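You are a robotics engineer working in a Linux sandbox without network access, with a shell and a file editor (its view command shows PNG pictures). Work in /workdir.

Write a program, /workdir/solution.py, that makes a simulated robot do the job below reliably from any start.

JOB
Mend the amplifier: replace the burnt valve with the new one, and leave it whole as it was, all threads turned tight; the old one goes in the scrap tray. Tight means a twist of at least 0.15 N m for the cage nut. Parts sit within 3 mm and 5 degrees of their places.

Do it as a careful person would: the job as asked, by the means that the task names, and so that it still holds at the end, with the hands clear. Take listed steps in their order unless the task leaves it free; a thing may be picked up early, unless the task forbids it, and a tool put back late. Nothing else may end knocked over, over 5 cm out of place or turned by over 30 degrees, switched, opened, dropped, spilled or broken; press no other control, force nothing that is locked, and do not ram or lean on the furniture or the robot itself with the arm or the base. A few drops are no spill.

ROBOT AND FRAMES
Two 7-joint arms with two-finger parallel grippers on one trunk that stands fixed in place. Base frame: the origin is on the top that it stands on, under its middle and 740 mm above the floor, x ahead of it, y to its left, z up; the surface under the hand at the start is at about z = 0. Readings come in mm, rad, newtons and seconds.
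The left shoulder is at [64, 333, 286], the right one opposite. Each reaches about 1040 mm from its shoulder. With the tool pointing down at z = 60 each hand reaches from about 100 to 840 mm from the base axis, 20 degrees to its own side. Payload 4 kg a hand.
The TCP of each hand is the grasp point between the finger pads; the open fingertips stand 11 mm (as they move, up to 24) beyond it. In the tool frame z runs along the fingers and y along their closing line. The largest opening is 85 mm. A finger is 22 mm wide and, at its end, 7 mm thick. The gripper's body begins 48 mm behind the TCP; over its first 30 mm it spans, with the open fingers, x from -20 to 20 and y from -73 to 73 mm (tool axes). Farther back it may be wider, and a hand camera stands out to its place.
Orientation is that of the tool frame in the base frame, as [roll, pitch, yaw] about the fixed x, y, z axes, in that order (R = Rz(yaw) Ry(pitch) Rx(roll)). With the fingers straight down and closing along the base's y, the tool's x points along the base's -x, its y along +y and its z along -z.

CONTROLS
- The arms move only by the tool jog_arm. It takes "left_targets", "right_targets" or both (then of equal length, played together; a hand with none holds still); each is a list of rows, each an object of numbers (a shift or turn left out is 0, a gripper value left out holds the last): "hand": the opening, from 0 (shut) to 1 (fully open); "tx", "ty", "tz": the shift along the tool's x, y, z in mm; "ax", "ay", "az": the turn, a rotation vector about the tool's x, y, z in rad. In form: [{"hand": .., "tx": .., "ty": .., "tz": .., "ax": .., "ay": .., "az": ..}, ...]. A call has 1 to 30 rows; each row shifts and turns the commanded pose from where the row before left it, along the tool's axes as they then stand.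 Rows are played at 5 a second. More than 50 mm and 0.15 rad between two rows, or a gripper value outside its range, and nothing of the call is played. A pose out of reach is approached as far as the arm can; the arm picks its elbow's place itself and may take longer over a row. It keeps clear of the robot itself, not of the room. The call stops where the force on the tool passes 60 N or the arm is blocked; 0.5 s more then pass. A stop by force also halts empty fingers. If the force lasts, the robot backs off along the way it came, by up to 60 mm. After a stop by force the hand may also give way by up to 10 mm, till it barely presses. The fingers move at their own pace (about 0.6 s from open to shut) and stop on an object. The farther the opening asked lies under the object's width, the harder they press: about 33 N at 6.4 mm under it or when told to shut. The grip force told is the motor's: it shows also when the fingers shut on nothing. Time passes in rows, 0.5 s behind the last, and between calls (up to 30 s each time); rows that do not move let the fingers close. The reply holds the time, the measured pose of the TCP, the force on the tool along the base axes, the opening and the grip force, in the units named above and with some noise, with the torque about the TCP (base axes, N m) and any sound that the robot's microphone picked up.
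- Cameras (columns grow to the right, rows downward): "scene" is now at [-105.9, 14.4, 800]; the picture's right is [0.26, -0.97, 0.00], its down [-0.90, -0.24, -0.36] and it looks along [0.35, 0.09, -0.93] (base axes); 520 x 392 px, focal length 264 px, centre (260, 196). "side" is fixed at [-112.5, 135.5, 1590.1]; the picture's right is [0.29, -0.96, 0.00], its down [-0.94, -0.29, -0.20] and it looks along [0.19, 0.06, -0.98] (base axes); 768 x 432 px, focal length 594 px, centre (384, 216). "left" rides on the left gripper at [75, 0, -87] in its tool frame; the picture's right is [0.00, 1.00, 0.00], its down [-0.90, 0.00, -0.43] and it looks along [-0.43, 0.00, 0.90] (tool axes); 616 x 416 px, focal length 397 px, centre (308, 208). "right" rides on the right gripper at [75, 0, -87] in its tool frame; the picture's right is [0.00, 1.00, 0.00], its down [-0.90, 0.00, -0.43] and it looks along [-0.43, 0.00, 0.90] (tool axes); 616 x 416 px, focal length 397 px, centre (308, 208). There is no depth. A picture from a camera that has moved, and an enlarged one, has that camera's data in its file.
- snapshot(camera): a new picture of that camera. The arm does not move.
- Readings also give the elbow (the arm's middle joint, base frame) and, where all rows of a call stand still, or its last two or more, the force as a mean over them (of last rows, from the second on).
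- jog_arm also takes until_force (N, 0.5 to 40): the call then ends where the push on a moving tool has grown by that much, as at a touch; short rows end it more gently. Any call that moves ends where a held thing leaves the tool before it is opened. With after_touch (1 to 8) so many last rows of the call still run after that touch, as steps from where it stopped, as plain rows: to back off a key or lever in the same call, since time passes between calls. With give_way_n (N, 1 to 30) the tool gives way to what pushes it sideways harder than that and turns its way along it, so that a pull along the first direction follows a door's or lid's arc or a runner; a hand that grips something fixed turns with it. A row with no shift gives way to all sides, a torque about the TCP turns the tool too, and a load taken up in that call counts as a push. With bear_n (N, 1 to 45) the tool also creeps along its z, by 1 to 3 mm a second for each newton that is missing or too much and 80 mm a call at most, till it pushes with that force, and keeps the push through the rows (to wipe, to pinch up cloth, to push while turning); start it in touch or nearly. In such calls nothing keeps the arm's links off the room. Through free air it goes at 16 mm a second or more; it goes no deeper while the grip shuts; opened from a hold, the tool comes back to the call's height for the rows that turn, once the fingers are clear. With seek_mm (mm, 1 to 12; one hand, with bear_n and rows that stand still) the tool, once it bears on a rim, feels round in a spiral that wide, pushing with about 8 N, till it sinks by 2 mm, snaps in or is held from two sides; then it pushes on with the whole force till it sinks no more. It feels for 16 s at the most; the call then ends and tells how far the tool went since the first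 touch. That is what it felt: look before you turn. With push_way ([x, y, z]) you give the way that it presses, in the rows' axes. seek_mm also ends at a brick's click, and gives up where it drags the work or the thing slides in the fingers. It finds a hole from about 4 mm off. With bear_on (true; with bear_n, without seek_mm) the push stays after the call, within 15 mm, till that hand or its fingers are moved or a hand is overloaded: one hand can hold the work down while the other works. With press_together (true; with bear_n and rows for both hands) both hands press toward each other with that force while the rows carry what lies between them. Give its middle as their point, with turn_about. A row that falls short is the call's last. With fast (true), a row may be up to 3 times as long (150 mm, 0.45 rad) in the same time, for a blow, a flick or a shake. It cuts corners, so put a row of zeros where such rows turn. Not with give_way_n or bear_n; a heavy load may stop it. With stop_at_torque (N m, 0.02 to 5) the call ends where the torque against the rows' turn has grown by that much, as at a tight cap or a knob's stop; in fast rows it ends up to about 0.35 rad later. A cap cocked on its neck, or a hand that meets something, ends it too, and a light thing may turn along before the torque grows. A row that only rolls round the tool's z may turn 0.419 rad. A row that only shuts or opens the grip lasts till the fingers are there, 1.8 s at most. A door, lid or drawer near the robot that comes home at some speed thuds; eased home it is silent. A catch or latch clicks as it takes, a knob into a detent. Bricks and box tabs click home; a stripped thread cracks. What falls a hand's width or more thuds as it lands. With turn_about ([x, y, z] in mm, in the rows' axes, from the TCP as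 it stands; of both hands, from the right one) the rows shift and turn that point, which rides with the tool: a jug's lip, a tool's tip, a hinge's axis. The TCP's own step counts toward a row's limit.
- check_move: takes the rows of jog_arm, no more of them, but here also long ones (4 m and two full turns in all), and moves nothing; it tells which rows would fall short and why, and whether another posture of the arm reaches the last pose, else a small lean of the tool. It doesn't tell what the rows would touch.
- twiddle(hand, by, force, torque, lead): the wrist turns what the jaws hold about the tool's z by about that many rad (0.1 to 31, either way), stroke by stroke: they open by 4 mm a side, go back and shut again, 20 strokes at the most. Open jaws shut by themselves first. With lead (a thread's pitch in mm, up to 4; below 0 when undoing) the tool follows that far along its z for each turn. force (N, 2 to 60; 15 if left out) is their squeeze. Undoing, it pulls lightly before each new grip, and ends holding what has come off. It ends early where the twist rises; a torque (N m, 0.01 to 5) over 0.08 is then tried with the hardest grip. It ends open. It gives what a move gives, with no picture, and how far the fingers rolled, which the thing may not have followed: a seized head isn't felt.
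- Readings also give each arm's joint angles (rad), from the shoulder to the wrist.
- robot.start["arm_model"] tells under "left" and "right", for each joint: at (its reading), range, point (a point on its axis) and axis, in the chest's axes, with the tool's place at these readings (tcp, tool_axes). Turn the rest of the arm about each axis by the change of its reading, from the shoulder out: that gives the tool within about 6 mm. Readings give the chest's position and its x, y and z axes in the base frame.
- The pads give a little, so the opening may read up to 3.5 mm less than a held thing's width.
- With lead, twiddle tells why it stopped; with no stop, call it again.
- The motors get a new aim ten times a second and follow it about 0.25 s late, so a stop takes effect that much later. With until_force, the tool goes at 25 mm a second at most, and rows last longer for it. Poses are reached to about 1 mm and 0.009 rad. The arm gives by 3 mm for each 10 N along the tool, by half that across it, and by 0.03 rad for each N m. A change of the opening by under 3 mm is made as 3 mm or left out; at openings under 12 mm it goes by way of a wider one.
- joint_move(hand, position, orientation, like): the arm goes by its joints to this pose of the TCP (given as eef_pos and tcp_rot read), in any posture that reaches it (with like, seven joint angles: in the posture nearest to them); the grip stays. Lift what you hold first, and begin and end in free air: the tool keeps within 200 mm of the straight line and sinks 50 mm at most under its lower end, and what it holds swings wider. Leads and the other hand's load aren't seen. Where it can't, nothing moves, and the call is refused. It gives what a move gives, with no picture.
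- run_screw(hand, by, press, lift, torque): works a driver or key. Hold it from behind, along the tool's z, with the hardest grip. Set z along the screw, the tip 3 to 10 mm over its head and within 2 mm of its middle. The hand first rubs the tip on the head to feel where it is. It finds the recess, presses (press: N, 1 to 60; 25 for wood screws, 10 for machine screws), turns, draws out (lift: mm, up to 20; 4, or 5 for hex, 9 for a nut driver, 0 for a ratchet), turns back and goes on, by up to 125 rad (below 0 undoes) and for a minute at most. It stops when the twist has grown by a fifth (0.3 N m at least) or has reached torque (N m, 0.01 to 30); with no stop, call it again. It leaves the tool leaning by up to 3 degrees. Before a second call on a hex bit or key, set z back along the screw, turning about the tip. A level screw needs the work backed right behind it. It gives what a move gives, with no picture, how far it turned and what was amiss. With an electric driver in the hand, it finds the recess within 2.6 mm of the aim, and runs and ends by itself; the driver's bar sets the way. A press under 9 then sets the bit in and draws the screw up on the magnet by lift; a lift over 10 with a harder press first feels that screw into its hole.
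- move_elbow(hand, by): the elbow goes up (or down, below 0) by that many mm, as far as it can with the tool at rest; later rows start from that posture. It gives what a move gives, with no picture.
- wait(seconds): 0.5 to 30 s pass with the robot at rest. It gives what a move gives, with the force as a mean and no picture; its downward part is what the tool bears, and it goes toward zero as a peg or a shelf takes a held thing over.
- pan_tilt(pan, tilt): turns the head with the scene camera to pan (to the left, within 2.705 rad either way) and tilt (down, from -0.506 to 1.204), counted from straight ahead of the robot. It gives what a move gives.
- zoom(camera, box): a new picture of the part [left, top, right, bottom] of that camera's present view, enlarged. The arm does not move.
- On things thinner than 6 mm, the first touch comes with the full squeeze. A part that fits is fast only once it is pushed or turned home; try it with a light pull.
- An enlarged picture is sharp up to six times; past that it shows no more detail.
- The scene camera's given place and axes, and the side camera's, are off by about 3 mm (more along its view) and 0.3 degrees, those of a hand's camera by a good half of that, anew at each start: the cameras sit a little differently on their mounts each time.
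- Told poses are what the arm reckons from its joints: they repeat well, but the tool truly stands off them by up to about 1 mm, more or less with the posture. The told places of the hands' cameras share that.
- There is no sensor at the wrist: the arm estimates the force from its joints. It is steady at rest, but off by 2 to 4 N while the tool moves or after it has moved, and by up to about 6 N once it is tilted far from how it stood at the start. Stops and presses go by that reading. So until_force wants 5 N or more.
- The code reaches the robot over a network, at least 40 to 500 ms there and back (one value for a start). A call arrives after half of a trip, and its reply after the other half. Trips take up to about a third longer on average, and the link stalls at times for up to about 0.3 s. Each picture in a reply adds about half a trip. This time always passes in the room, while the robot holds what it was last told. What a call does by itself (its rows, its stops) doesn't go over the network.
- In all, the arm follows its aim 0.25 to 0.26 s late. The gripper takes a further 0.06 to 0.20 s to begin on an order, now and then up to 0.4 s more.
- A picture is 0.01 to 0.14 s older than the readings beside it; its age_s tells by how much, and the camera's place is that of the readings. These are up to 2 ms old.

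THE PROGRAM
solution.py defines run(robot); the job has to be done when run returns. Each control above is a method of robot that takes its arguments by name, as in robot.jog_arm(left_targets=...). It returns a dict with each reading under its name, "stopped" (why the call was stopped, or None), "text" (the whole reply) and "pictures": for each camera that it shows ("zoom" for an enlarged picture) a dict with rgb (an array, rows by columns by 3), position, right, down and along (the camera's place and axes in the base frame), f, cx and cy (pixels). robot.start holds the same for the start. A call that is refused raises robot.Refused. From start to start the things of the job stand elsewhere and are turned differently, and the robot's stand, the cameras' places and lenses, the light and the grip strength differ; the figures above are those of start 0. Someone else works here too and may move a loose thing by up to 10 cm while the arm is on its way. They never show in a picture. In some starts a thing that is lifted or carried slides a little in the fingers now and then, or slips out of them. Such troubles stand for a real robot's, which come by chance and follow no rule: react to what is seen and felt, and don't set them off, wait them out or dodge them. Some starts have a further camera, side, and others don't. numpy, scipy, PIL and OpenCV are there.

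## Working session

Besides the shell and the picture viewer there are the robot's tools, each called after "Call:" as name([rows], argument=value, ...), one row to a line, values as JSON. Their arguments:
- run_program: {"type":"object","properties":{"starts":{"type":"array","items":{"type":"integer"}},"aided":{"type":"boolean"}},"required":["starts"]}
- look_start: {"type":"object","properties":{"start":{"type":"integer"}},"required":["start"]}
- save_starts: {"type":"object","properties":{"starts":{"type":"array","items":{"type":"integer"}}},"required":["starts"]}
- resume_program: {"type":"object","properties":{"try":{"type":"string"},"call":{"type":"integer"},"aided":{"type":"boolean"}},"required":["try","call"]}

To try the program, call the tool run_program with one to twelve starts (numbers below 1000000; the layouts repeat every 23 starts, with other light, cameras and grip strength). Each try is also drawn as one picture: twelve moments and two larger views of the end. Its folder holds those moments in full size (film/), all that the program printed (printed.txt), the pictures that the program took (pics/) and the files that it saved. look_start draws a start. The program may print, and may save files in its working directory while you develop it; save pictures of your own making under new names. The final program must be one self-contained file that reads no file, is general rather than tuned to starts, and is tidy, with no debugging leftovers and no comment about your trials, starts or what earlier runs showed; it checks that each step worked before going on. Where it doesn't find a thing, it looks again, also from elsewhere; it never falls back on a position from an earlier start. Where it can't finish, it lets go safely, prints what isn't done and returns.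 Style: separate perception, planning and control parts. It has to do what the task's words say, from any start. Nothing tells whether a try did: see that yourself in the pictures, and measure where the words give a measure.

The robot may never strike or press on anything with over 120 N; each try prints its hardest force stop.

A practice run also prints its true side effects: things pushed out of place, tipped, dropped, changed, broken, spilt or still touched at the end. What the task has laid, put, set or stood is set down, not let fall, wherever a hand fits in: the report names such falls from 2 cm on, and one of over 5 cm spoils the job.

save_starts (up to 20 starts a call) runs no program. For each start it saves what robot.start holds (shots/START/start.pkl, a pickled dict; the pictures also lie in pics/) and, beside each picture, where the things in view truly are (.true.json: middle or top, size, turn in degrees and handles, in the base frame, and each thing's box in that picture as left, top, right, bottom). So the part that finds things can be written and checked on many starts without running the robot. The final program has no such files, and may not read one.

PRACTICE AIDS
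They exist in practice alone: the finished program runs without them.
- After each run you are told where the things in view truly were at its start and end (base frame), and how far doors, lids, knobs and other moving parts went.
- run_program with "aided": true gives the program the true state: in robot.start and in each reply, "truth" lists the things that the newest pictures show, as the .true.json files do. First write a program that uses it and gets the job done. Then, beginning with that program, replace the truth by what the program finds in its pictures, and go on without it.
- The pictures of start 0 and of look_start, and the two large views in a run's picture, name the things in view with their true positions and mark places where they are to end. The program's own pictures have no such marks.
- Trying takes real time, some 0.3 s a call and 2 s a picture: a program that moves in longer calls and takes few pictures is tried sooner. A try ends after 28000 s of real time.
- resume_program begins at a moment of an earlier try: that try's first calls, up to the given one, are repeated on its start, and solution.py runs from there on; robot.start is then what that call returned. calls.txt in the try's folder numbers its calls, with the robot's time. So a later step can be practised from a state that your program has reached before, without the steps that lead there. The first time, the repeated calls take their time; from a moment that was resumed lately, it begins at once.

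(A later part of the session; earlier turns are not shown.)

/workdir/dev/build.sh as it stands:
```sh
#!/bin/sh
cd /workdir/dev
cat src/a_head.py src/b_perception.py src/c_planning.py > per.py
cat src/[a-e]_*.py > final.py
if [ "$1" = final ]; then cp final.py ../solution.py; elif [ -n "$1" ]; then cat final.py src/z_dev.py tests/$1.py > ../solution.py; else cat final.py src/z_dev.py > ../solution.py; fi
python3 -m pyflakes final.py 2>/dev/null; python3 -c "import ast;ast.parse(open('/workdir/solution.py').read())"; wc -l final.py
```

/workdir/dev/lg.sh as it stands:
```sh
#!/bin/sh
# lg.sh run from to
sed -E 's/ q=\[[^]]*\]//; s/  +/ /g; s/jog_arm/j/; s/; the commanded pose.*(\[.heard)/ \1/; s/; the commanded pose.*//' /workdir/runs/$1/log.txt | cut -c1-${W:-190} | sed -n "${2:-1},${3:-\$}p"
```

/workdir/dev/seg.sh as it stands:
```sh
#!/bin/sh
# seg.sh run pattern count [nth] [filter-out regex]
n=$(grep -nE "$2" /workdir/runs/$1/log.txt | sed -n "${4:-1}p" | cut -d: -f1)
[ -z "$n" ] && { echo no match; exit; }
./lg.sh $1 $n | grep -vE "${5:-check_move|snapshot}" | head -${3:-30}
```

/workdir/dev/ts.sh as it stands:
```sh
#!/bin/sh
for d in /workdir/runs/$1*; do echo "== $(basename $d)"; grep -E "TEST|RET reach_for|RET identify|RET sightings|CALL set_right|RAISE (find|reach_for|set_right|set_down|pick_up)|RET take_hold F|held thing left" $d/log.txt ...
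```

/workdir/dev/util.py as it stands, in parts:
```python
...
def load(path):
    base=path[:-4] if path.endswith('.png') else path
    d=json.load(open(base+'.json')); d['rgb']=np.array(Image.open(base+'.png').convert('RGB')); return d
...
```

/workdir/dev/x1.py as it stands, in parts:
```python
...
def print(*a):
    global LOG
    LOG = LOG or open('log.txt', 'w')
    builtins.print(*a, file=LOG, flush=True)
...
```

Call:
run_program(starts=[200,201,202,203,204,205,206,207,208,209,210,211])

```text
start 200: the program ran to its end; ended at 1040 s after 499 calls; force stops 0; side effects: none; picture: runs/048_start200/film.png
truly, at the start (base frame, mm): amplifier chassis middle [170.0, 85.0, 94.0], turned -83.0 degrees; valve cage middle [127.0, 79.0, 128.0], turned -83.0 degrees; new valve middle [336.0, -5.0, 55.0], turned 169.0 degrees; cage nut middle [115.0, 175.0, 184.0], turned -83.0 degrees; cage nut middle [140.0, -16.0, 184.0], turned -83.0 degrees; scrap tray top [39.0, -174.0, 2.0], turned -68.0 degrees; valve stand middle [331.0, -35.0, 11.0], turned -101.0 degrees
truly, at the end (base frame, mm): amplifier chassis middle [170.0, 85.0, 94.0], turned -83.0 degrees; valve cage middle [127.0, 79.0, 128.0], turned -82.0 degrees; new valve middle [131.0, 52.0, 102.0], turned -169.0 degrees; cage nut middle [115.0, 175.0, 184.0], turned 89.0 degrees; cage nut middle [140.0, -16.0, 183.0], turned 10.0 degrees; burnt valve middle [45.0, -173.0, 19.0], turned -108.0 degrees; scrap tray top [39.0, -174.0, 2.0], turned -68.0 degrees; valve stand middle [331.0, -35.0, 11.0], turned -101.0 degrees; amplifier leaflet middle [401.0, 508.0, 133.0], turned -83.0 degrees; scrap tray middle [39.0, -174.0, 18.0], turned -68.0 degrees
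The amplifier is mended.

start 201: the program ran to its end; ended at 1168 s after 516 calls; force stops 0; side effects: none; picture: runs/048_start201/film.png
truly, at the start (base frame, mm): amplifier chassis middle [209.0, 110.0, 94.0], turned -96.0 degrees; valve cage middle [167.0, 114.0, 128.0], turned -96.0 degrees; new valve middle [263.0, -95.0, 55.0], turned 159.0 degrees; cage nut middle [176.0, 210.0, 184.0], turned -96.0 degrees; cage nut middle [157.0, 19.0, 184.0], turned -96.0 degrees; scrap tray top [87.0, -180.0, 2.0], turned -93.0 degrees; valve stand middle [252.0, -123.0, 11.0], turned -111.0 degrees
truly, at the end (base frame, mm): amplifier chassis middle [209.0, 110.0, 94.0], turned -96.0 degrees; valve cage middle [166.0, 113.0, 128.0], turned -96.0 degrees; new valve middle [164.0, 86.0, 102.0], turned 153.0 degrees; clamp cap middle [160.0, 51.0, 155.0], turned -59.0 degrees; cage nut middle [176.0, 210.0, 183.0], turned 68.0 degrees; cage nut middle [157.0, 19.0, 183.0], turned -1.0 degrees; burnt valve middle [87.0, -179.0, 19.0], turned -112.0 degrees; scrap tray top [87.0, -180.0, 2.0], turned -93.0 degrees; valve stand middle [252.0, -123.0, 11.0], turned -111.0 degrees; scrap tray middle [87.0, -180.0, 18.0], turned -93.0 degrees; amplifier leaflet middle [483.0, 493.0, 133.0], turned -90.0 degrees
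The amplifier is mended.

start 202: the program ran to its end; ended at 1065 s after 484 calls; force stops 0; side effects: none; picture: runs/048_start202/film.png
truly, at the start (base frame, mm): amplifier chassis middle [195.0, 115.0, 94.0], turned -92.0 degrees; valve cage middle [152.0, 117.0, 128.0], turned -92.0 degrees; new valve middle [260.0, -88.0, 55.0], turned -164.0 degrees; cage nut middle [155.0, 213.0, 184.0], turned -92.0 degrees; cage nut middle [148.0, 21.0, 184.0], turned -92.0 degrees; scrap tray top [75.0, -159.0, 2.0], turned -78.0 degrees; valve stand middle [269.0, -117.0, 11.0], turned -74.0 degrees
truly, at the end (base frame, mm): amplifier chassis middle [195.0, 115.0, 94.0], turned -92.0 degrees; valve cage middle [152.0, 117.0, 128.0], turned -92.0 degrees; new valve middle [151.0, 89.0, 102.0], turned -166.0 degrees; cage nut middle [155.0, 213.0, 183.0], turned 72.0 degrees; cage nut middle [148.0, 21.0, 183.0], turned 1.0 degrees; burnt valve middle [79.0, -157.0, 19.0], turned -115.0 degrees; scrap tray top [75.0, -159.0, 2.0], turned -78.0 degrees; valve stand middle [269.0, -117.0, 11.0], turned -74.0 degrees; scrap tray middle [75.0, -159.0, 18.0], turned -78.0 degrees; amplifier leaflet middle [451.0, 576.0, 133.0], turned -91.0 degrees
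The amplifier is mended.

start 203: the program ran to its end; ended at 992 s after 470 calls; force stops 0; side effects: none; picture: runs/048_start203/film.png
truly, at the start (base frame, mm): amplifier chassis middle [202.0, 85.0, 94.0], turned -114.0 degrees; valve cage middle [162.0, 102.0, 128.0], turned -114.0 degrees; new valve middle [246.0, -141.0, 55.0], turned 164.0 degrees; cage nut middle [201.0, 190.0, 184.0], turned -114.0 degrees; cage nut middle [124.0, 14.0, 184.0], turned -114.0 degrees; scrap tray top [31.0, -180.0, 2.0], turned -84.0 degrees
truly, at the end (base frame, mm): amplifier chassis middle [202.0, 85.0, 94.0], turned -114.0 degrees; valve cage middle [162.0, 102.0, 127.0], turned -114.0 degrees; new valve middle [151.0, 76.0, 102.0], turned 140.0 degrees; cage nut middle [201.0, 190.0, 183.0], turned 49.0 degrees; cage nut middle [124.0, 14.0, 183.0], turned -59.0 degrees; burnt valve middle [35.0, -179.0, 19.0], turned -104.0 degrees; scrap tray top [31.0, -180.0, 2.0], turned -84.0 degrees; valve stand middle [238.0, -170.0, 11.0], turned -106.0 degrees; scrap tray middle [31.0, -180.0, 18.0], turned -84.0 degrees; amplifier leaflet middle [458.0, 508.0, 133.0], turned -99.0 degrees
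The amplifier is mended.

start 204: the program ran to its end; ended at 1070 s after 495 calls; force stops 0; side effects: none; picture: runs/048_start204/film.png
truly, at the start (base frame, mm): amplifier chassis middle [177.0, 113.0, 94.0], turned -90.0 degrees; valve cage middle [134.0, 114.0, 128.0], turned -90.0 degrees; new valve middle [377.0, -50.0, 55.0], turned 149.0 degrees; cage nut middle [134.0, 210.0, 184.0], turned -90.0 degrees; cage nut middle [133.0, 18.0, 184.0], turned -90.0 degrees; scrap tray top [74.0, -174.0, 2.0], turned -94.0 degrees; valve stand middle [361.0, -76.0, 11.0], turned -121.0 degrees
truly, at the end (base frame, mm): amplifier chassis middle [177.0, 114.0, 94.0], turned -90.0 degrees; valve cage middle [133.0, 112.0, 127.0], turned -91.0 degrees; new valve middle [134.0, 86.0, 102.0], turned 149.0 degrees; cage nut middle [134.0, 210.0, 183.0], turned 111.0 degrees; cage nut middle [134.0, 18.0, 183.0], turned 4.0 degrees; burnt valve middle [74.0, -169.0, 19.0], turned -117.0 degrees; scrap tray top [74.0, -174.0, 2.0], turned -94.0 degrees; valve stand middle [361.0, -76.0, 11.0], turned -121.0 degrees; scrap tray middle [74.0, -174.0, 18.0], turned -94.0 degrees; amplifier leaflet middle [453.0, 528.0, 133.0], turned -90.0 degrees
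The amplifier is mended.

start 205: the program ran to its end; ended at 1045 s after 501 calls; force stops 0; side effects: none; picture: runs/048_start205/film.png
truly, at the start (base frame, mm): amplifier chassis middle [192.0, 120.0, 94.0], turned -73.0 degrees; valve cage middle [151.0, 107.0, 128.0], turned -73.0 degrees; new valve middle [179.0, -135.0, 55.0], turned -170.0 degrees; cage nut middle [123.0, 198.0, 184.0], turned -73.0 degrees; cage nut middle [180.0, 15.0, 184.0], turned -73.0 degrees; scrap tray top [61.0, -152.0, 2.0], turned -91.0 degrees
truly, at the end (base frame, mm): amplifier chassis middle [192.0, 120.0, 94.0], turned -73.0 degrees; valve cage middle [152.0, 107.0, 127.0], turned -72.0 degrees; new valve middle [160.0, 80.0, 102.0], turned -152.0 degrees; cage nut middle [122.0, 198.0, 183.0], turned 94.0 degrees; cage nut middle [180.0, 15.0, 183.0], turned 10.0 degrees; burnt valve middle [61.0, -148.0, 19.0], turned -53.0 degrees; scrap tray top [61.0, -152.0, 2.0], turned -91.0 degrees; valve stand middle [184.0, -165.0, 11.0], turned -80.0 degrees; scrap tray middle [61.0, -152.0, 18.0], turned -91.0 degrees; amplifier leaflet middle [452.0, 480.0, 133.0], turned -94.0 degrees
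The amplifier is mended.

start 206: the program ran to its end; ended at 1012 s after 470 calls; force stops 0; side effects: none; picture: runs/048_start206/film.png
truly, at the start (base frame, mm): amplifier chassis middle [214.0, 108.0, 94.0], turned -107.0 degrees; valve cage middle [173.0, 120.0, 128.0], turned -107.0 degrees; good valve middle [181.0, 147.0, 102.0], turned -107.0 degrees; new valve middle [285.0, -131.0, 55.0], turned -176.0 degrees; cage nut middle [201.0, 212.0, 184.0], turned -107.0 degrees; cage nut middle [145.0, 28.0, 184.0], turned -107.0 degrees; burnt valve middle [165.0, 93.0, 102.0], turned -107.0 degrees; scrap tray top [90.0, -175.0, 2.0], turned -87.0 degrees; valve stand middle [287.0, -161.0, 11.0], turned -86.0 degrees; amplifier leaflet middle [465.0, 467.0, 133.0], turned -89.0 degrees
truly, at the end (base frame, mm): amplifier chassis middle [214.0, 108.0, 94.0], turned -107.0 degrees; valve cage middle [173.0, 120.0, 128.0], turned -106.0 degrees; good valve middle [181.0, 147.0, 102.0], turned -107.0 degrees; new valve middle [165.0, 93.0, 102.0], turned 168.0 degrees; cage nut middle [201.0, 212.0, 184.0], turned 61.0 degrees; cage nut middle [145.0, 28.0, 183.0], turned -48.0 degrees; burnt valve middle [95.0, -174.0, 19.0], turned -113.0 degrees; scrap tray top [90.0, -175.0, 2.0], turned -87.0 degrees; valve stand middle [287.0, -161.0, 11.0], turned -86.0 degrees; scrap tray middle [90.0, -175.0, 18.0], turned -87.0 degrees; amplifier leaflet middle [465.0, 467.0, 133.0], turned -89.0 degrees
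The amplifier is mended.

start 207: the program ran to its end; ended at 1208 s after 606 calls; force stops 0; side effects: none; picture: runs/048_start207/film.png
truly, at the start (base frame, mm): amplifier chassis middle [186.0, 109.0, 94.0], turned -88.0 degrees; valve cage middle [143.0, 107.0, 128.0], turned -88.0 degrees; new valve middle [175.0, -76.0, 55.0], turned -180.0 degrees; cage nut middle [140.0, 203.0, 184.0], turned -88.0 degrees; cage nut middle [146.0, 11.0, 184.0], turned -88.0 degrees; scrap tray top [30.0, -151.0, 2.0], turned -95.0 degrees; valve stand middle [175.0, -106.0, 11.0], turned -90.0 degrees
truly, at the end (base frame, mm): amplifier chassis middle [186.0, 109.0, 94.0], turned -88.0 degrees; valve cage middle [144.0, 108.0, 128.0], turned -88.0 degrees; new valve middle [144.0, 79.0, 102.0], turned -163.0 degrees; cage nut middle [139.0, 203.0, 184.0], turned 81.0 degrees; cage nut middle [146.0, 11.0, 184.0], turned 8.0 degrees; burnt valve middle [35.0, -151.0, 19.0], turned -108.0 degrees; scrap tray top [30.0, -151.0, 2.0], turned -95.0 degrees; valve stand middle [175.0, -106.0, 11.0], turned -90.0 degrees; amplifier leaflet middle [426.0, 497.0, 133.0], turned -105.0 degrees; scrap tray middle [30.0, -151.0, 18.0], turned -95.0 degrees
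The amplifier is mended.

start 208: the program ran to its end; ended at 1079 s after 542 calls; force stops 0; side effects: none; picture: runs/048_start208/film.png
truly, at the start (base frame, mm): amplifier chassis middle [240.0, 167.0, 94.0], turned -93.0 degrees; valve cage middle [197.0, 170.0, 128.0], turned -93.0 degrees; new valve middle [244.0, -89.0, 55.0], turned -171.0 degrees; cage nut middle [203.0, 266.0, 184.0], turned -93.0 degrees; cage nut middle [192.0, 74.0, 184.0], turned -93.0 degrees; scrap tray top [56.0, -156.0, 2.0], turned -108.0 degrees; amplifier leaflet middle [498.0, 432.0, 133.0], turned -95.0 degrees; valve stand middle [249.0, -118.0, 11.0], turned -81.0 degrees
truly, at the end (base frame, mm): amplifier chassis middle [240.0, 168.0, 94.0], turned -93.0 degrees; valve cage middle [197.0, 170.0, 128.0], turned -93.0 degrees; new valve middle [196.0, 142.0, 102.0], turned -174.0 degrees; cage nut middle [192.0, 74.0, 183.0], turned 69.0 degrees; cage nut middle [203.0, 266.0, 183.0], turned 1.0 degrees; burnt valve middle [57.0, -153.0, 19.0], turned -113.0 degrees; scrap tray top [56.0, -156.0, 2.0], turned -108.0 degrees; valve stand middle [249.0, -118.0, 11.0], turned -81.0 degrees; scrap tray middle [56.0, -156.0, 18.0], turned -108.0 degrees
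The amplifier is mended.

start 209: the program ran to its end; ended at 1159 s after 485 calls; force stops 0; side effects: none; picture: runs/048_start209/film.png
truly, at the start (base frame, mm): amplifier chassis middle [229.0, 157.0, 94.0], turned -97.0 degrees; valve cage middle [186.0, 162.0, 128.0], turned -97.0 degrees; new valve middle [313.0, -66.0, 55.0], turned 156.0 degrees; cage nut middle [197.0, 257.0, 184.0], turned -97.0 degrees; cage nut middle [175.0, 67.0, 184.0], turned -97.0 degrees; scrap tray top [137.0, -133.0, 2.0], turned -67.0 degrees; valve stand middle [301.0, -93.0, 11.0], turned -114.0 degrees; scrap tray middle [137.0, -133.0, 18.0], turned -67.0 degrees
truly, at the end (base frame, mm): amplifier chassis middle [229.0, 157.0, 94.0], turned -97.0 degrees; valve cage middle [186.0, 162.0, 128.0], turned -97.0 degrees; new valve middle [183.0, 134.0, 102.0], turned 149.0 degrees; cage nut middle [198.0, 258.0, 183.0], turned 69.0 degrees; cage nut middle [175.0, 67.0, 183.0], turned -1.0 degrees; burnt valve middle [137.0, -130.0, 19.0], turned -116.0 degrees; scrap tray top [137.0, -133.0, 2.0], turned -67.0 degrees; valve stand middle [301.0, -93.0, 11.0], turned -115.0 degrees; scrap tray middle [137.0, -133.0, 18.0], turned -67.0 degrees; amplifier leaflet middle [490.0, 528.0, 133.0], turned -91.0 degrees
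The amplifier is mended.

start 210: the program ran to its end; ended at 1026 s after 484 calls; force stops 0; side effects: none; picture: runs/048_start210/film.png
truly, at the start (base frame, mm): amplifier chassis middle [219.0, 158.0, 94.0], turned -91.0 degrees; valve cage middle [176.0, 158.0, 128.0], turned -91.0 degrees; good valve middle [176.0, 186.0, 102.0], turned -91.0 degrees; new valve middle [317.0, -95.0, 55.0], turned -150.0 degrees; cage nut middle [177.0, 254.0, 184.0], turned -91.0 degrees; cage nut middle [174.0, 62.0, 184.0], turned -91.0 degrees; burnt valve middle [175.0, 130.0, 102.0], turned -91.0 degrees; scrap tray top [154.0, -98.0, 2.0], turned -108.0 degrees; amplifier leaflet middle [481.0, 378.0, 133.0], turned -100.0 degrees
truly, at the end (base frame, mm): amplifier chassis middle [219.0, 158.0, 94.0], turned -91.0 degrees; valve cage middle [174.0, 160.0, 128.0], turned -91.0 degrees; good valve middle [176.0, 186.0, 102.0], turned -91.0 degrees; new valve middle [175.0, 130.0, 103.0], turned -152.0 degrees; cage nut middle [177.0, 254.0, 183.0], turned 71.0 degrees; cage nut middle [174.0, 62.0, 183.0], turned 3.0 degrees; burnt valve middle [155.0, -96.0, 19.0], turned -130.0 degrees; scrap tray top [154.0, -98.0, 2.0], turned -108.0 degrees; valve stand middle [332.0, -121.0, 11.0], turned -60.0 degrees; scrap tray middle [154.0, -98.0, 18.0], turned -108.0 degrees
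The amplifier is mended.

start 211: the program ran to its end; ended at 1262 s after 515 calls; force stops 0; side effects: none; picture: runs/048_start211/film.png
truly, at the start (base frame, mm): amplifier chassis middle [236.0, 142.0, 94.0], turned -86.0 degrees; valve cage middle [193.0, 139.0, 128.0], turned -86.0 degrees; good valve middle [191.0, 167.0, 102.0], turned -86.0 degrees; new valve middle [208.0, -51.0, 55.0], turned -142.0 degrees; cage nut middle [186.0, 235.0, 184.0], turned -86.0 degrees; cage nut middle [200.0, 43.0, 184.0], turned -86.0 degrees; burnt valve middle [195.0, 111.0, 102.0], turned -86.0 degrees; scrap tray top [40.0, -165.0, 2.0], turned -66.0 degrees; amplifier leaflet middle [479.0, 481.0, 133.0], turned -89.0 degrees; valve stand middle [226.0, -74.0, 11.0], turned -52.0 degrees
truly, at the end (base frame, mm): amplifier chassis middle [236.0, 142.0, 94.0], turned -86.0 degrees; valve cage middle [193.0, 138.0, 128.0], turned -86.0 degrees; good valve middle [191.0, 167.0, 102.0], turned -86.0 degrees; new valve middle [195.0, 111.0, 102.0], turned -108.0 degrees; cage nut middle [186.0, 235.0, 183.0], turned 80.0 degrees; cage nut middle [200.0, 43.0, 183.0], turned 9.0 degrees; burnt valve middle [43.0, -163.0, 19.0], turned -113.0 degrees; scrap tray top [40.0, -165.0, 2.0], turned -66.0 degrees; valve stand middle [226.0, -74.0, 11.0], turned -52.0 degrees; scrap tray middle [40.0, -165.0, 18.0], turned -66.0 degrees; amplifier leaflet middle [479.0, 481.0, 133.0], turned -89.0 degrees
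The amplifier is mended.
```

View /workdir/runs/048_start208/film.png

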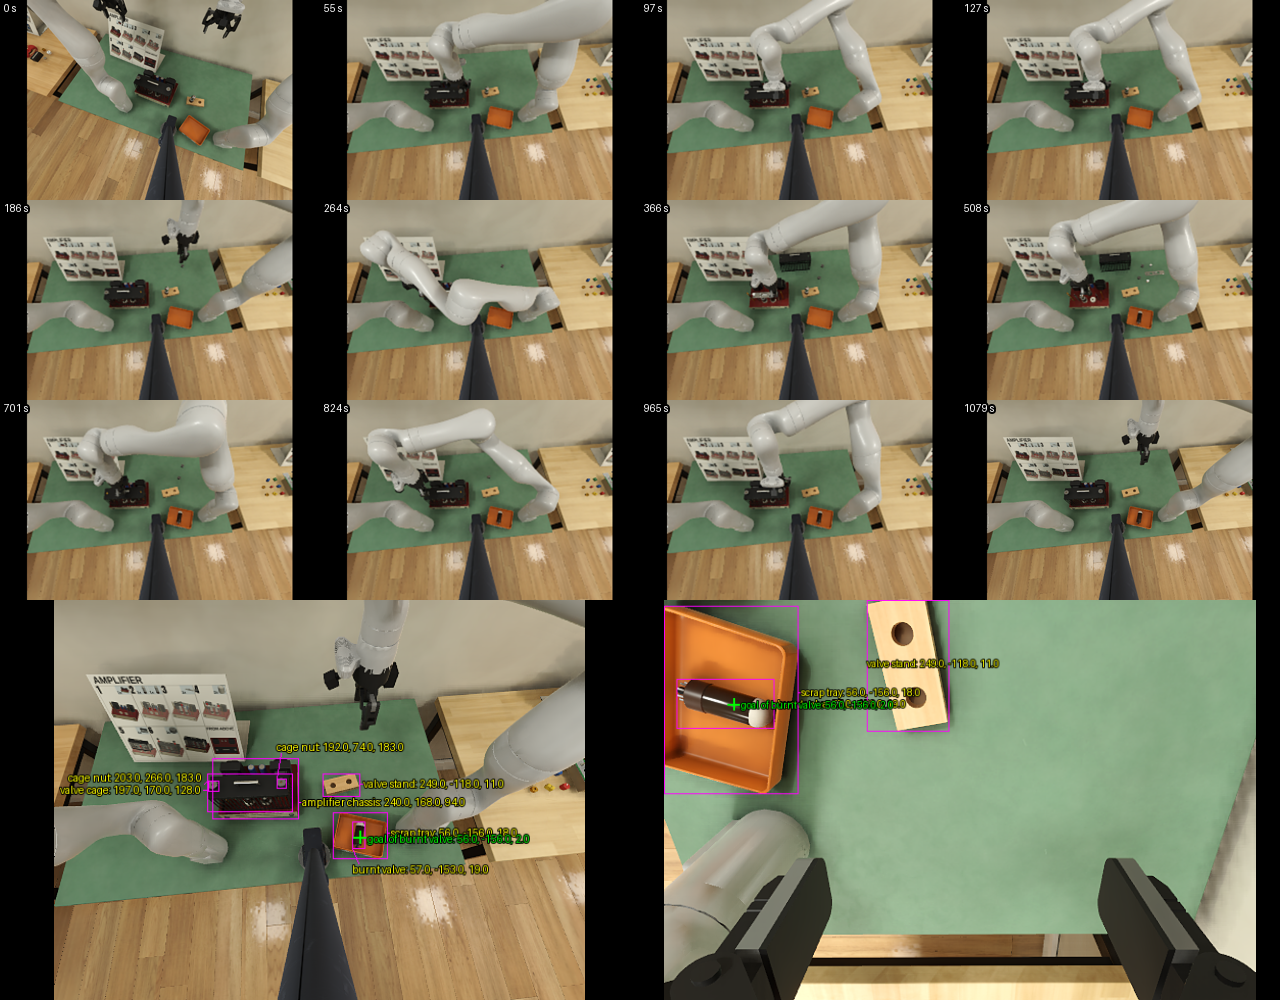

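```bash
cd /workdir/runs; head -c 600 048_start208/calls.txt; echo; for s in 048_start2*; do echo $s $(grep -ciE "left the tool" $s/calls.txt) $(grep -c zoom $s/calls.txt); done; cd ../dev; for r in 047_start62 046_start36 047_start66 046_start59; do echo == $r; python3 - $r <<'E'
import sys,glob,json
o=[]
for f in sorted(glob.glob(f'/workdir/runs/{sys.argv[1]}/s[0-9]*.json')):
    d=json.load(open(f))
    for t in d['truth']:
        if t['name']=='valve cage' and 'centre' in t and t['centre'][0]<260:
            v=(*[int(x) for x in t['centre']],int(t['yaw']))
            if not o or o[-1][1]!=v: o.append((f[-8:-5],v))
print(o[:2],'...',o[-7:], d['amp'])
E
done
```

```text
1 1.6 s jog_arm
2 3.3 s jog_arm
3 20.2 s joint_move
4 23.4 s jog_arm
5 24.7 s pan_tilt
6 24.8 s snapshot
7 29.4 s jog_arm
8 29.5 s snapshot
9 31.4 s jog_arm
10 31.4 s snapshot
11 33.6 s jog_arm
12 33.7 s snapshot
13 39.7 s jog_arm
14 39.8 s snapshot
15 45.4 s jog_arm
16 45.4 s snapshot
17 49.2 s jog_arm
18 49.4 s snapshot
19 55.4 s jog_arm
20 55.4 s snapshot
21 55.6 s check_move
22 59.7 s jog_arm
23 59.8 s snapshot
24 63.7 s jog_arm
25 63.8 s snapshot
26 67.2 s jog_arm
27 68.3 s jog_arm
28 69.5 s jog_arm
29 71.5 s jog_arm
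30 72.6 s jog_arm
31 75.8 s jog_arm
32 79.8 s jog_arm
33 82.9 s jog_arm

048_start200 0 4
048_start201 0 4
048_start202 0 0
048_start203 0 0
048_start204 0 0
048_start205 0 1
048_start206 0 0
048_start207 0 8
048_start208 0 7
048_start209 0 0
048_start210 0 0
048_start211 0 4
== 047_start62
[('001', (127, 79, 128, -83)), ('071', (127, 82, 274, -83))] ... [('074', (129, 81, 142, -83)), ('075', (127, 83, 143, -83)), ('076', (125, 83, 143, -83)), ('077', (125, 82, 143, -83)), ('078', (126, 80, 128, -83)), ('079', (126, 81, 128, -83)), ('095', (126, 81, 127, -83))] [127.90014120098924, 79.188433072739, 0.0, 97.37729873116687]
== 046_start36
[('001', (168, 91, 128, -94)), ('070', (168, 91, 266, -94))] ... [('001', (168, 91, 128, -94)), ('070', (168, 91, 266, -94)), ('071', (167, 91, 128, -94))] [168.16029490421482, 90.62095492485835, 0.0, 86.38776612836887]
== 047_start66
[('001', (134, 114, 128, -90)), ('080', (135, 115, 272, -90))] ... [('001', (134, 114, 128, -90)), ('080', (135, 115, 272, -90)), ('081', (133, 113, 128, -90)), ('098', (133, 113, 127, -90))] [134.27321414807838, 113.23526758265955, 0.0, 89.9018551717334]
== 046_start59
[('001', (168, 91, 128, -94)), ('065', (168, 92, 274, -93))] ... [('001', (168, 91, 128, -94)), ('065', (168, 92, 274, -93)), ('066', (168, 92, 128, -93)), ('067', (167, 92, 128, -93)), ('083', (167, 92, 127, -93))] [167.4576444197089, 91.3092940052032, 0.0, 86.40999619795402]
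```

```bash
cd /workdir/dev; ./build.sh
```

```text
1796 final.py
```

Call:
run_program(starts=[208,210,207,204], aided=true)

```text
start 208: the program ran to its end; ended at 1196 s after 604 calls; force stops 0; side effects: none; picture: runs/049_start208/film.png
truly, at the start (base frame, mm): amplifier chassis middle [240.0, 167.0, 94.0], turned -93.0 degrees; valve cage middle [197.0, 170.0, 128.0], turned -93.0 degrees; new valve middle [244.0, -89.0, 55.0], turned -171.0 degrees; cage nut middle [203.0, 266.0, 184.0], turned -93.0 degrees; cage nut middle [192.0, 74.0, 184.0], turned -93.0 degrees; scrap tray top [56.0, -156.0, 2.0], turned -108.0 degrees; amplifier leaflet middle [498.0, 432.0, 133.0], turned -95.0 degrees; valve stand middle [249.0, -118.0, 11.0], turned -81.0 degrees
truly, at the end (base frame, mm): amplifier chassis middle [240.0, 168.0, 94.0], turned -93.0 degrees; valve cage middle [198.0, 169.0, 128.0], turned -93.0 degrees; new valve middle [196.0, 142.0, 102.0], turned -173.0 degrees; cage nut middle [203.0, 266.0, 183.0], turned 73.0 degrees; cage nut middle [192.0, 74.0, 183.0], turned -91.0 degrees; burnt valve middle [53.0, -151.0, 19.0], turned -117.0 degrees; scrap tray top [56.0, -156.0, 2.0], turned -108.0 degrees; valve stand middle [249.0, -118.0, 11.0], turned -81.0 degrees; scrap tray middle [56.0, -156.0, 18.0], turned -108.0 degrees
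The amplifier is mended.

start 210: the program ran to its end; ended at 1086 s after 517 calls; force stops 0; side effects: none; picture: runs/049_start210/film.png
truly, at the start (base frame, mm): amplifier chassis middle [219.0, 158.0, 94.0], turned -91.0 degrees; valve cage middle [176.0, 158.0, 128.0], turned -91.0 degrees; good valve middle [176.0, 186.0, 102.0], turned -91.0 degrees; new valve middle [317.0, -95.0, 55.0], turned -150.0 degrees; cage nut middle [177.0, 254.0, 184.0], turned -91.0 degrees; cage nut middle [174.0, 62.0, 184.0], turned -91.0 degrees; burnt valve middle [175.0, 130.0, 102.0], turned -91.0 degrees; scrap tray top [154.0, -98.0, 2.0], turned -108.0 degrees; amplifier leaflet middle [481.0, 378.0, 133.0], turned -100.0 degrees
truly, at the end (base frame, mm): amplifier chassis middle [219.0, 158.0, 94.0], turned -91.0 degrees; valve cage middle [176.0, 159.0, 128.0], turned -91.0 degrees; good valve middle [176.0, 186.0, 102.0], turned -91.0 degrees; new valve middle [175.0, 130.0, 103.0], turned -152.0 degrees; cage nut middle [177.0, 254.0, 183.0], turned 74.0 degrees; cage nut middle [174.0, 62.0, 183.0], turned 2.0 degrees; burnt valve middle [159.0, -98.0, 19.0], turned -125.0 degrees; scrap tray top [154.0, -98.0, 2.0], turned -108.0 degrees; valve stand middle [332.0, -121.0, 11.0], turned -60.0 degrees; scrap tray middle [154.0, -98.0, 18.0], turned -108.0 degrees
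The amplifier is mended.

start 207: the program ran to its end; ended at 1042 s after 486 calls; force stops 0; side effects: none; picture: runs/049_start207/film.png
truly, at the start (base frame, mm): amplifier chassis middle [186.0, 109.0, 94.0], turned -88.0 degrees; valve cage middle [143.0, 107.0, 128.0], turned -88.0 degrees; new valve middle [175.0, -76.0, 55.0], turned -180.0 degrees; cage nut middle [140.0, 203.0, 184.0], turned -88.0 degrees; cage nut middle [146.0, 11.0, 184.0], turned -88.0 degrees; scrap tray top [30.0, -151.0, 2.0], turned -95.0 degrees; valve stand middle [175.0, -106.0, 11.0], turned -90.0 degrees
truly, at the end (base frame, mm): amplifier chassis middle [186.0, 109.0, 94.0], turned -88.0 degrees; valve cage middle [143.0, 106.0, 127.0], turned -88.0 degrees; new valve middle [144.0, 79.0, 102.0], turned -163.0 degrees; cage nut middle [139.0, 203.0, 183.0], turned 99.0 degrees; cage nut middle [146.0, 11.0, 183.0], turned 2.0 degrees; burnt valve middle [33.0, -151.0, 19.0], turned -108.0 degrees; scrap tray top [30.0, -151.0, 2.0], turned -95.0 degrees; valve stand middle [174.0, -106.0, 11.0], turned -90.0 degrees; amplifier leaflet middle [426.0, 497.0, 133.0], turned -105.0 degrees; scrap tray middle [30.0, -151.0, 18.0], turned -95.0 degrees
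The amplifier is mended.

start 204: the program ran to its end; ended at 1313 s after 716 calls; force stops 0; side effects: none; picture: runs/049_start204/film.png
truly, at the start (base frame, mm): amplifier chassis middle [177.0, 113.0, 94.0], turned -90.0 degrees; valve cage middle [134.0, 114.0, 128.0], turned -90.0 degrees; new valve middle [377.0, -50.0, 55.0], turned 149.0 degrees; cage nut middle [134.0, 210.0, 184.0], turned -90.0 degrees; cage nut middle [133.0, 18.0, 184.0], turned -90.0 degrees; scrap tray top [74.0, -174.0, 2.0], turned -94.0 degrees; valve stand middle [361.0, -76.0, 11.0], turned -121.0 degrees
truly, at the end (base frame, mm): amplifier chassis middle [177.0, 114.0, 94.0], turned -90.0 degrees; valve cage middle [134.0, 114.0, 127.0], turned -90.0 degrees; new valve middle [134.0, 86.0, 102.0], turned 152.0 degrees; cage nut middle [134.0, 210.0, 183.0], turned 95.0 degrees; cage nut middle [134.0, 18.0, 183.0], turned -42.0 degrees; burnt valve middle [73.0, -169.0, 19.0], turned -117.0 degrees; scrap tray top [74.0, -174.0, 2.0], turned -94.0 degrees; valve stand middle [361.0, -76.0, 11.0], turned -121.0 degrees; scrap tray middle [74.0, -174.0, 18.0], turned -94.0 degrees; amplifier leaflet middle [453.0, 528.0, 133.0], turned -90.0 degrees
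The amplifier is mended.
```

```bash
cd /workdir/dev; ./ts.sh 049 | cut -c1-520; cat > probes.py <<'E'
import sys,glob,re
for pre in sys.argv[1:]:
  for d in sorted(glob.glob(f'/workdir/runs/{pre}_*')):
    out=[];cur=None
    for l in open(d+'/log.txt'):
        m=re.match(r'CALL enter \(<([a-z ]+) ',l)
        if m: cur=[m.group(1).split()[-1],0]
        elif cur and 'snapshot' in l: cur[1]+=1
        elif cur and re.match('(RET|RAISE) enter',l): out.append(f"{cur[0]}:{cur[1]-1}"+('' if 'True' in l else '!')); cur=None
    print(d.split('/')[-1],' '.join(out))
E
python3 probes.py 046 047 049
```

```text
== 049_start204
[90 0 29 46 37 0 0 12]  [90.1 0 6.8 28 41.2 0 0 12 ]  [90 0 16 35 19.7 0 0 12 ]  [90 0 16 35 16.5 0 0 12 ]  [89.9 0 8.8 40 51.9 0 0 12 ]  [90 0 23.8 48 17.6 0 0 12 ]  S L  [135 0 23.8 48 16.5 0 0 10.7]  
== 049_start207
S L  [75 0 29 46 25.7 0 0 11.6]  [90 0 6.8 28 36.3 0 0 12 ]  [90 0 16 35 33.1 0 0 12 ]  [90 0 16 35 41.4 0 0 12 ]  [90 0 8.8 40 71.5 0 0 12 ]  [90 0 23.8 48 60.3 0 0 12 ]  [90 0 23.8 48 86.8 0 0 12 ]  
== 049_start208
[90 0 29 46 37 0 0 12]  [89.9 0 6.8 28 35.3 0 0 12 ]  S L  [90.3 0 6.8 28 83.8 0 0 12 ]  [90 0 16 35 34.8 0 0 12 ]  [90 0 16 35 42.5 0 0 12 ]  [89.8 0 8.8 40 80.6 0 0 12 ]  [90 0 23.8 48 42.4 0 0 12 ]  [90 0 23.8 48 95.9 0 0 12 ]  SLIP l  S L  [ 90 60 23.8 33.8 37 -30 90 -14 ]  SR L  L  [ 90.6 60 23.8 33.8 94 -30 0 4 ]  SR L  [90 0 23.8 48 97.2 0 0 12 ]  
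== 049_start210
[90 0 29 46 37 0 0 12]  [90.2 0 6.8 28 31.4 0 0 12 ]  [90 0 16 35 39.1 0 0 12 ]  [90 0 16 35 54.9 0 0 12 ]  [90.2 0 8.8 40 66.8 0 0 12 ]  [90 0 23.8 48 49.1 0 0 12 ]  [90 0 23.8 48 80.9 0 0 12 ]  l  S L  [90 0 23.8 48 17.3 0 0 12 ]  
046_start2 valve:1 clamp:1 cap:1 cap:1 cage:-1! cage:1 nut:1 nut:1
046_start3 valve:1 clamp:1 cap:1 cap:1 cage:1 nut:1 nut:2
046_start36 valve:1 clamp:1 cap:1 cap:1 cage:-1! cage:1 nut:1 nut:1
046_start42 valve:1 clamp:1 cap:1 cap:1 cage:1 nut:1 nut:1
046_start46 valve:1 clamp:1 cap:1 cap:1 cage:1 nut:1 nut:1
046_start53 valve:1 clamp:1 cap:1 cap:1 cage:1 nut:1 nut:1
046_start54 valve:2 clamp:1 cap:1 cap:1 cage:1 nut:1 nut:1
046_start55 valve:1 clamp:1 cap:1 cap:1 cage:1 nut:1 nut:1
046_start56 valve:1 clamp:1 cap:1 cap:1 cage:1 nut:1 nut:1
046_start57 valve:1 clamp:3 cap:1 cap:1 cage:1 nut:1 nut:1
046_start58 valve:1 clamp:1 cap:1 cap:1 cage:1 nut:1 nut:1
046_start59 valve:1 clamp:1 cap:1 cap:1 cage:1 nut:1 nut:1
047_start60 valve:1 clamp:1 cap:1 cap:1 cage:1 nut:1 nut:1
047_start61 valve:1 clamp:1 cap:1 cap:1 cage:1 nut:7 nut:1
047_start62 valve:1 clamp:7 cap:1 cap:1 cage:7 nut:1 nut:1
047_start63 valve:1 clamp:1 cap:1 cap:2 cage:1 nut:1 nut:1
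047_start64 valve:1 clamp:1 cap:1 cap:1 cage:1 nut:1 nut:1
047_start65 valve:1 clamp:1 cap:1 cap:1 cage:1 nut:1 nut:1
047_start66 valve:1 clamp:1 cap:1 cap:1 cage:1 nut:1 nut:1
047_start67 valve:1 clamp:1 cap:1 cap:1 cage:1 nut:1 nut:1
047_start68 valve:1 clamp:1 cap:1 cap:1 cage:1 nut:1 nut:1
047_start69 valve:7 clamp:1 cap:1 cap:1 cage:1 nut:1 nut:1
047_start70 valve:1 clamp:1 cap:1 cap:1 cage:1 nut:1 nut:1
047_start71 valve:1 clamp:1 cap:1 cap:1 cage:1 nut:1 nut:2
049_start204 valve:20! valve:20! valve:7 clamp:1 cap:1 cap:1 cage:1 nut:1 nut:1
049_start207 valve:2 clamp:1 cap:1 cap:1 cage:1 nut:1 nut:1
049_start208 valve:7 clamp:2 cap:1 cap:1 cage:1 nut:1 nut:-1! nut:1
049_start210 valve:1 clamp:1 cap:1 cap:1 cage:1 nut:1 nut:1
```

```bash
cd /workdir/dev; W=200 ./seg.sh 049_start204 "CALL pick_up \(<valve" 75 1 "snapshot|check_move|CALL" | cut -c1-175 | sed -E 's/stopped in row ([0-9]+).*/STOP\1/'
```

```text
 #204 [475.2] j 12 p=[378.6 -49.3 172.8] F=[-0.5 -2.7 0.7] Mz=0.01 w=85.1 g=0.0 
FIT locate pic34 valve_shape (12, 0) d=[ 0.1 -0.5 -0. 0. ] -> [378.3 -49.9 10. 58.3] s=0.98 truth-fit=[-1.3 -0.1 -0. ] tilt 0
 #207 [477.8] j 6 p=[378.1 -50. 117.9] F=[ 0.2 -1.4 -0.3] Mz=0.13 w=46.5 g=0.1 
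RET reach_for Grasp[90. 0. 29. 46. 37. 0. 0. 12.] 
FIT locate pic35 valve_shape (12, 0) d=[-0.2 -0.4 0. -0. ] -> [378.2 -50.3 10. 58.3] s=0.97 truth-fit=[-1.2 0.3 -0. ] tilt 0
 #209 [479.3] j 3 p=[378.4 -50.7 112.7] F=[ 1.8 -0.9 -0.8] Mz=0.1 w=46.5 g=0.1 
 #210 [481.1] j 6['until_force'] p=[378.1 -50.5 83.7] F=[ 0.5 -1.4 0.9] Mz=0.07 w=46.5 g=0.2 
FIT locate pic36 valve_shape (3, 0) d=[ 0.1 0.5 -0. 0. ] -> [378.2 -49.8 10. 58.3] s=0.85 truth-fit=[-1.2 -0.2 -0. ] tilt 0
 #212 [483.1] j 1 p=[378.1 -50.4 83.7] F=[ 0.8 -1.6 1. ] Mz=0.06 w=29.2 g=41.6 
RET take_hold True held=[378.2 -49.8 10. 58.3] lever=[ 0.7 0. 18.7]
FIT locate pic37 valve_shape (3, 0) d=[ 0.1 -0.1 -0. 0. ] -> [378.3 -49.8 10. 58.3] s=0.87 truth-fit=[-1.3 -0.2 0. ] tilt 0
 #214 [485.0] j 5 p=[378. -51. 113.4] F=[-0.9 -2.3 -1.2] Mz=-0.07 w=29.2 g=41.9 
RET pick_up held=[378.2 -50.4 39.7 58.3] lever=[ 0.6 0.1 18.7]
FIT locate_height pic38 valve_shape (40, 4) d=[ 0.2 -0. -0.6 0. ] -> [378.4 -50.5 39.1 58.3] s=0.88 truth-fit=[-1.4 -0.5 0.9] tilt 0
RET check_hold held=[378.4 -50.5 39.1 58.3] lever=[ 0.6 0.3 19.3]
 #216 [489.3] j 17 p=[133. 85.4 218.1] F=[ 2. -1. -0.1] Mz=-0.04 w=29.2 g=41.3 
FIT locate pic39 chassis_shape (8, 2) d=[ 0.5 0.5 -0. -0.1] -> [134.9 115.1 -0. 89.8] s=0.77 
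FIT locate_height pic39 valve_shape (40, 4) d=[ 0. -0. 5. 0.] -> [133.4 86. 148.8 58.3] s=0.70 truth-fit=[-0.4 -3. -5.8] tilt 1
FIT locate pic39 socket_shape (3) d=[ 0.6 0.5 -0. 0. ] -> [135. 87.1 57. 89.9] s=1.00 
 #218 [490.8] j 3 p=[135.2 87. 214.6] F=[ 0.5 -0.2 -0.4] Mz=0.02 w=29.2 g=41.0 
 #219 [492.0] j 3 p=[135.1 87. 214.5] F=[ 0.6 -0.4 -0.3] Mz=0.03 w=29.2 g=41.8 
 #220 [493.2] j 3 p=[134.2 86. 214.5] F=[ 0.4 0. -0.5] Mz=0.08 w=29.2 g=41.1 
 #221 [496.6] j 14['until_force'] p=[134.1 86.2 146.1] F=[ 0. -2.2 2.3] Mz=0.0 w=29.2 g=41.7 
 #222 [497.8] j 3 p=[135.1 86.1 150.7] F=[ 0.4 -2.2 1.7] Mz=-0.04 w=29.2 g=41.3 
 #223 [499.0] j 3 p=[135. 86.6 150.9] F=[ 1. -2. 1.5] Mz=-0.01 w=29.2 g=41.6 
 #224 [502.2] j 17['until_force'] p=[133.7 87.8 136.2] F=[-0.7 -1.5 0.7] Mz=0.01 w=29.2 g=41.3 STOP13
FIT locate_height pic40 valve_shape (40, 4) d=[-0.1 -0. -0.6 0. ] -> [134. 88.3 66.4 58.3] s=0.65 truth-fit=[-1. -3.3 -5.4] tilt 1
 #226 [503.7] j 3 p=[133.9 87.2 138.9] F=[-2. 0.8 -2.9] Mz=0.04 w=29.2 g=41.2 
 #227 [504.9] j 3 p=[135.1 85.7 144.8] F=[-0.3 -1.4 -0.4] Mz=0.11 w=29.2 g=41.4 
 #228 [506.1] j 3 p=[135.3 86.8 144.5] F=[-0.5 -1.5 -0.9] Mz=0.06 w=29.2 g=41.4 
 #229 [507.3] j 3 p=[135.2 86.8 144.4] F=[-0.5 -1.8 -0.8] Mz=0.05 w=29.2 g=40.7 
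 #230 [509.5] j 13['until_force'] p=[134.1 87.1 136. ] F=[-2.6 0.6 -1.5] Mz=0.04 w=29.2 g=41.5 STOP8
FIT locate_height pic41 valve_shape (40, 4) d=[-0. -0. 0.1 0. ] -> [134.3 87.7 66.3 58.4] s=0.73 truth-fit=[-1.3 -2.7 -4.3] tilt 1
 #232 [511.0] j 3 p=[134.1 87.1 138.2] F=[-2.4 0.1 -4.5] Mz=-0.03 w=29.2 g=41.0 
 #233 [512.2] j 3 p=[137. 85.8 145.5] F=[-0.7 -2.1 -1. ] Mz=-0.13 w=29.2 g=41.1 
 #234 [513.4] j 3 p=[135.6 86.9 143.6] F=[-0.1 -2.7 -0.1] Mz=0.04 w=29.2 g=41.4 
 #235 [514.6] j 3 p=[135.6 86.9 143.7] F=[-0.1 -2.7 -0.2] Mz=0.04 w=29.2 g=41.1 
 #236 [516.3] j 13['until_force'] p=[135.7 87. 143.2] F=[-0.1 -2.6 -0.7] Mz=-0.01 w=29.2 g=42.2 STOP6
FIT locate_height pic42 valve_shape (40, 4) d=[ 0. 0. 0.9 -0. ] -> [136. 87.5 74.4 58.3] s=0.63 truth-fit=[-1. -3.5 -5.4] tilt 1
 #238 [517.9] j 3 p=[135.9 85.9 144.4] F=[ 0.2 -1.1 -1.2] Mz=-0.07 w=29.2 g=41.7 
 #239 [519.0] j 3 p=[135.7 87.8 149.1] F=[ 0. -0.3 -0.9] Mz=-0.03 w=29.2 g=41.3 
 #240 [521.2] j 16['until_force'] p=[135.7 87.9 143.5] F=[ 1.3 0.2 -0.1] Mz=-0.11 w=29.2 g=41.1 STOP8
FIT locate_height pic43 valve_shape (40, 4) d=[-0. 0. 0.4 -0. ] -> [136. 88.4 75.1 58.3] s=0.65 truth-fit=[-1. -3.4 -6.1] tilt 1
 #242 [522.8] j 3 p=[135.5 87.8 144.2] F=[ 1.2 -0.3 -0.9] Mz=-0.09 w=29.2 g=41.7 
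 #243 [524.0] j 3 p=[133.8 87.9 149.2] F=[ 0.3 0.5 -0.8] Mz=-0.16 w=29.2 g=41.7 
 #244 [526.6] j 16['until_force'] p=[133.6 88.4 136.3] F=[ 0.2 -2.7 0.6] Mz=0.03 w=29.2 g=41.8 STOP10
FIT locate_height pic44 valve_shape (40, 4) d=[0. 0. 0.5 0. ] -> [133.9 88.9 68.4 58.3] s=0.62 truth-fit=[-0.9 -2.9 -6.4] tilt 1
 #246 [528.1] j 3 p=[133.6 88.1 137.2] F=[ 0.6 -2.3 -4. ] Mz=0.08 w=29.2 g=41.7 
 #247 [529.3] j 3 p=[133.5 86.2 143.5] F=[-0.6 -1.8 0.5] Mz=0.04 w=29.2 g=41.3 
 #248 [530.5] j 3 p=[133.6 87.2 142.1] F=[-0.8 -1.4 1. ] Mz=0.12 w=29.2 g=41.0 
 #249 [531.7] j 3 p=[133.6 86.7 142.6] F=[-0.2 -0.3 1.4] Mz=0.11 w=29.2 g=41.4 
 #250 [534.0] j 13['until_force'] p=[133.4 87.4 135.8] F=[-0.4 -0.1 -0.4] Mz=0.02 w=29.2 g=41.7 STOP8
FIT locate_height pic45 valve_shape (40, 4) d=[ 0.1 0. -1.9 -0. ] -> [133.8 88. 66.1 58.4] s=0.68 truth-fit=[-0.8 -3. -5.1] tilt 1
 #252 [535.5] j 3 p=[133.8 87. 138.3] F=[-1.1 2. -5. ] Mz=-0.06 w=29.2 g=42.0 
 #253 [536.7] j 3 p=[133.5 84.5 145. ] F=[-0.5 -1.6 -1.3] Mz=-0.07 w=29.2 g=41.4 
 #254 [537.9] j 3 p=[133.6 85.6 144.8] F=[-0.4 -2.1 -1.5] Mz=-0.13 w=29.2 g=41.0 
 #255 [539.1] j 3 p=[134.6 85.5 143.6] F=[-0.2 -2.3 -2.3] Mz=0.02 w=29.2 g=41.5 
 #256 [540.7] j 13['until_force'] p=[134.6 85.9 143.4] F=[-0.5 -2.2 -0.5] Mz=0.06 w=29.2 g=41.5 STOP5
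FIT locate_height pic46 valve_shape (40, 4) d=[ 0. -0. 0.3 0. ] -> [135. 86.4 74. 58.3] s=0.60 truth-fit=[-1. -3.4 -5. ] tilt 1
 #258 [542.3] j 3 p=[134.3 84.9 144.7] F=[ 0. -2.1 -1.3] Mz=0.08 w=29.2 g=41.2 
 #259 [543.5] j 3 p=[135.2 86. 149.4] F=[-1.5 -0.8 -0.6] Mz=-0.1 w=29.2 g=40.9 
 #260 [545.7] j 16['until_force'] p=[134.8 86.3 143.5] F=[-0.8 -0.9 0.2] Mz=0.05 w=29.2 g=41.9 STOP8
FIT locate_height pic47 valve_shape (40, 4) d=[ 0. -0. -0. 0.] -> [135.3 86.8 74. 58.3] s=0.65 truth-fit=[-1.3 -2.8 -5. ] tilt 1
 #262 [547.2] j 3 p=[134.9 86.2 144.3] F=[-0.9 -0.4 -1. ] Mz=0.02 w=29.2 g=41.8 
 #263 [548.4] j 3 p=[137.2 86.7 149.1] F=[-1.7 -1.2 0.2] Mz=-0.04 w=29.2 g=41.0 
 #264 [550.5] j 16['until_force'] p=[137.6 86.3 143.5] F=[-0.1 -1.3 2.6] Mz=0.05 w=29.2 g=41.7 STOP8
FIT locate_height pic48 valve_shape (40, 4) d=[-0. -0. -0.4 0. ] -> [138.1 86.8 73.6 58.3] s=0.65 truth-fit=[-1.1 -2.8 -4.6] tilt 1
 #266 [552.1] j 3 p=[137.6 86.6 144.2] F=[ 0.1 -1.6 1.4] Mz=0.02 w=29.2 g=41.6 
 #267 [553.3] j 3 p=[136.8 87.8 149.7] F=[ 1.1 -1.9 -0.2] Mz=-0.15 w=29.2 g=41.6 
 #268 [555.5] j 16['until_force'] p=[136.5 87.5 143.4] F=[ 0.7 -1. 0.5] Mz=0.02 w=29.2 g=41.3 STOP8
FIT locate_height pic49 valve_shape (40, 4) d=[ 0. -0.1 -0.3 0. ] -> [137. 87.9 73.2 58.3] s=0.60 truth-fit=[-1. -2.9 -4.2] tilt 1
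 #270 [557.0] j 3 p=[136.4 87.8 144.3] F=[ 0.1 -1.3 -0.3] Mz=-0.03 w=29.2 g=41.9 
 #271 [558.2] j 3 p=[135.7 89.1 149.5] F=[-0.7 -1.5 0.5] Mz=-0.07 w=29.2 g=41.5 
 #272 [560.5] j 16['until_force'] p=[136. 89.6 143.2] F=[-1.4 -1.5 1.2] Mz=-0.03 w=29.2 g=41.8 STOP8
FIT locate_height pic50 valve_shape (40, 4) d=[-0.1 -0. 2. 0. ] -> [136.4 90. 75.1 58.3] s=0.65 truth-fit=[-1.4 -3. -6.1] tilt 0
```

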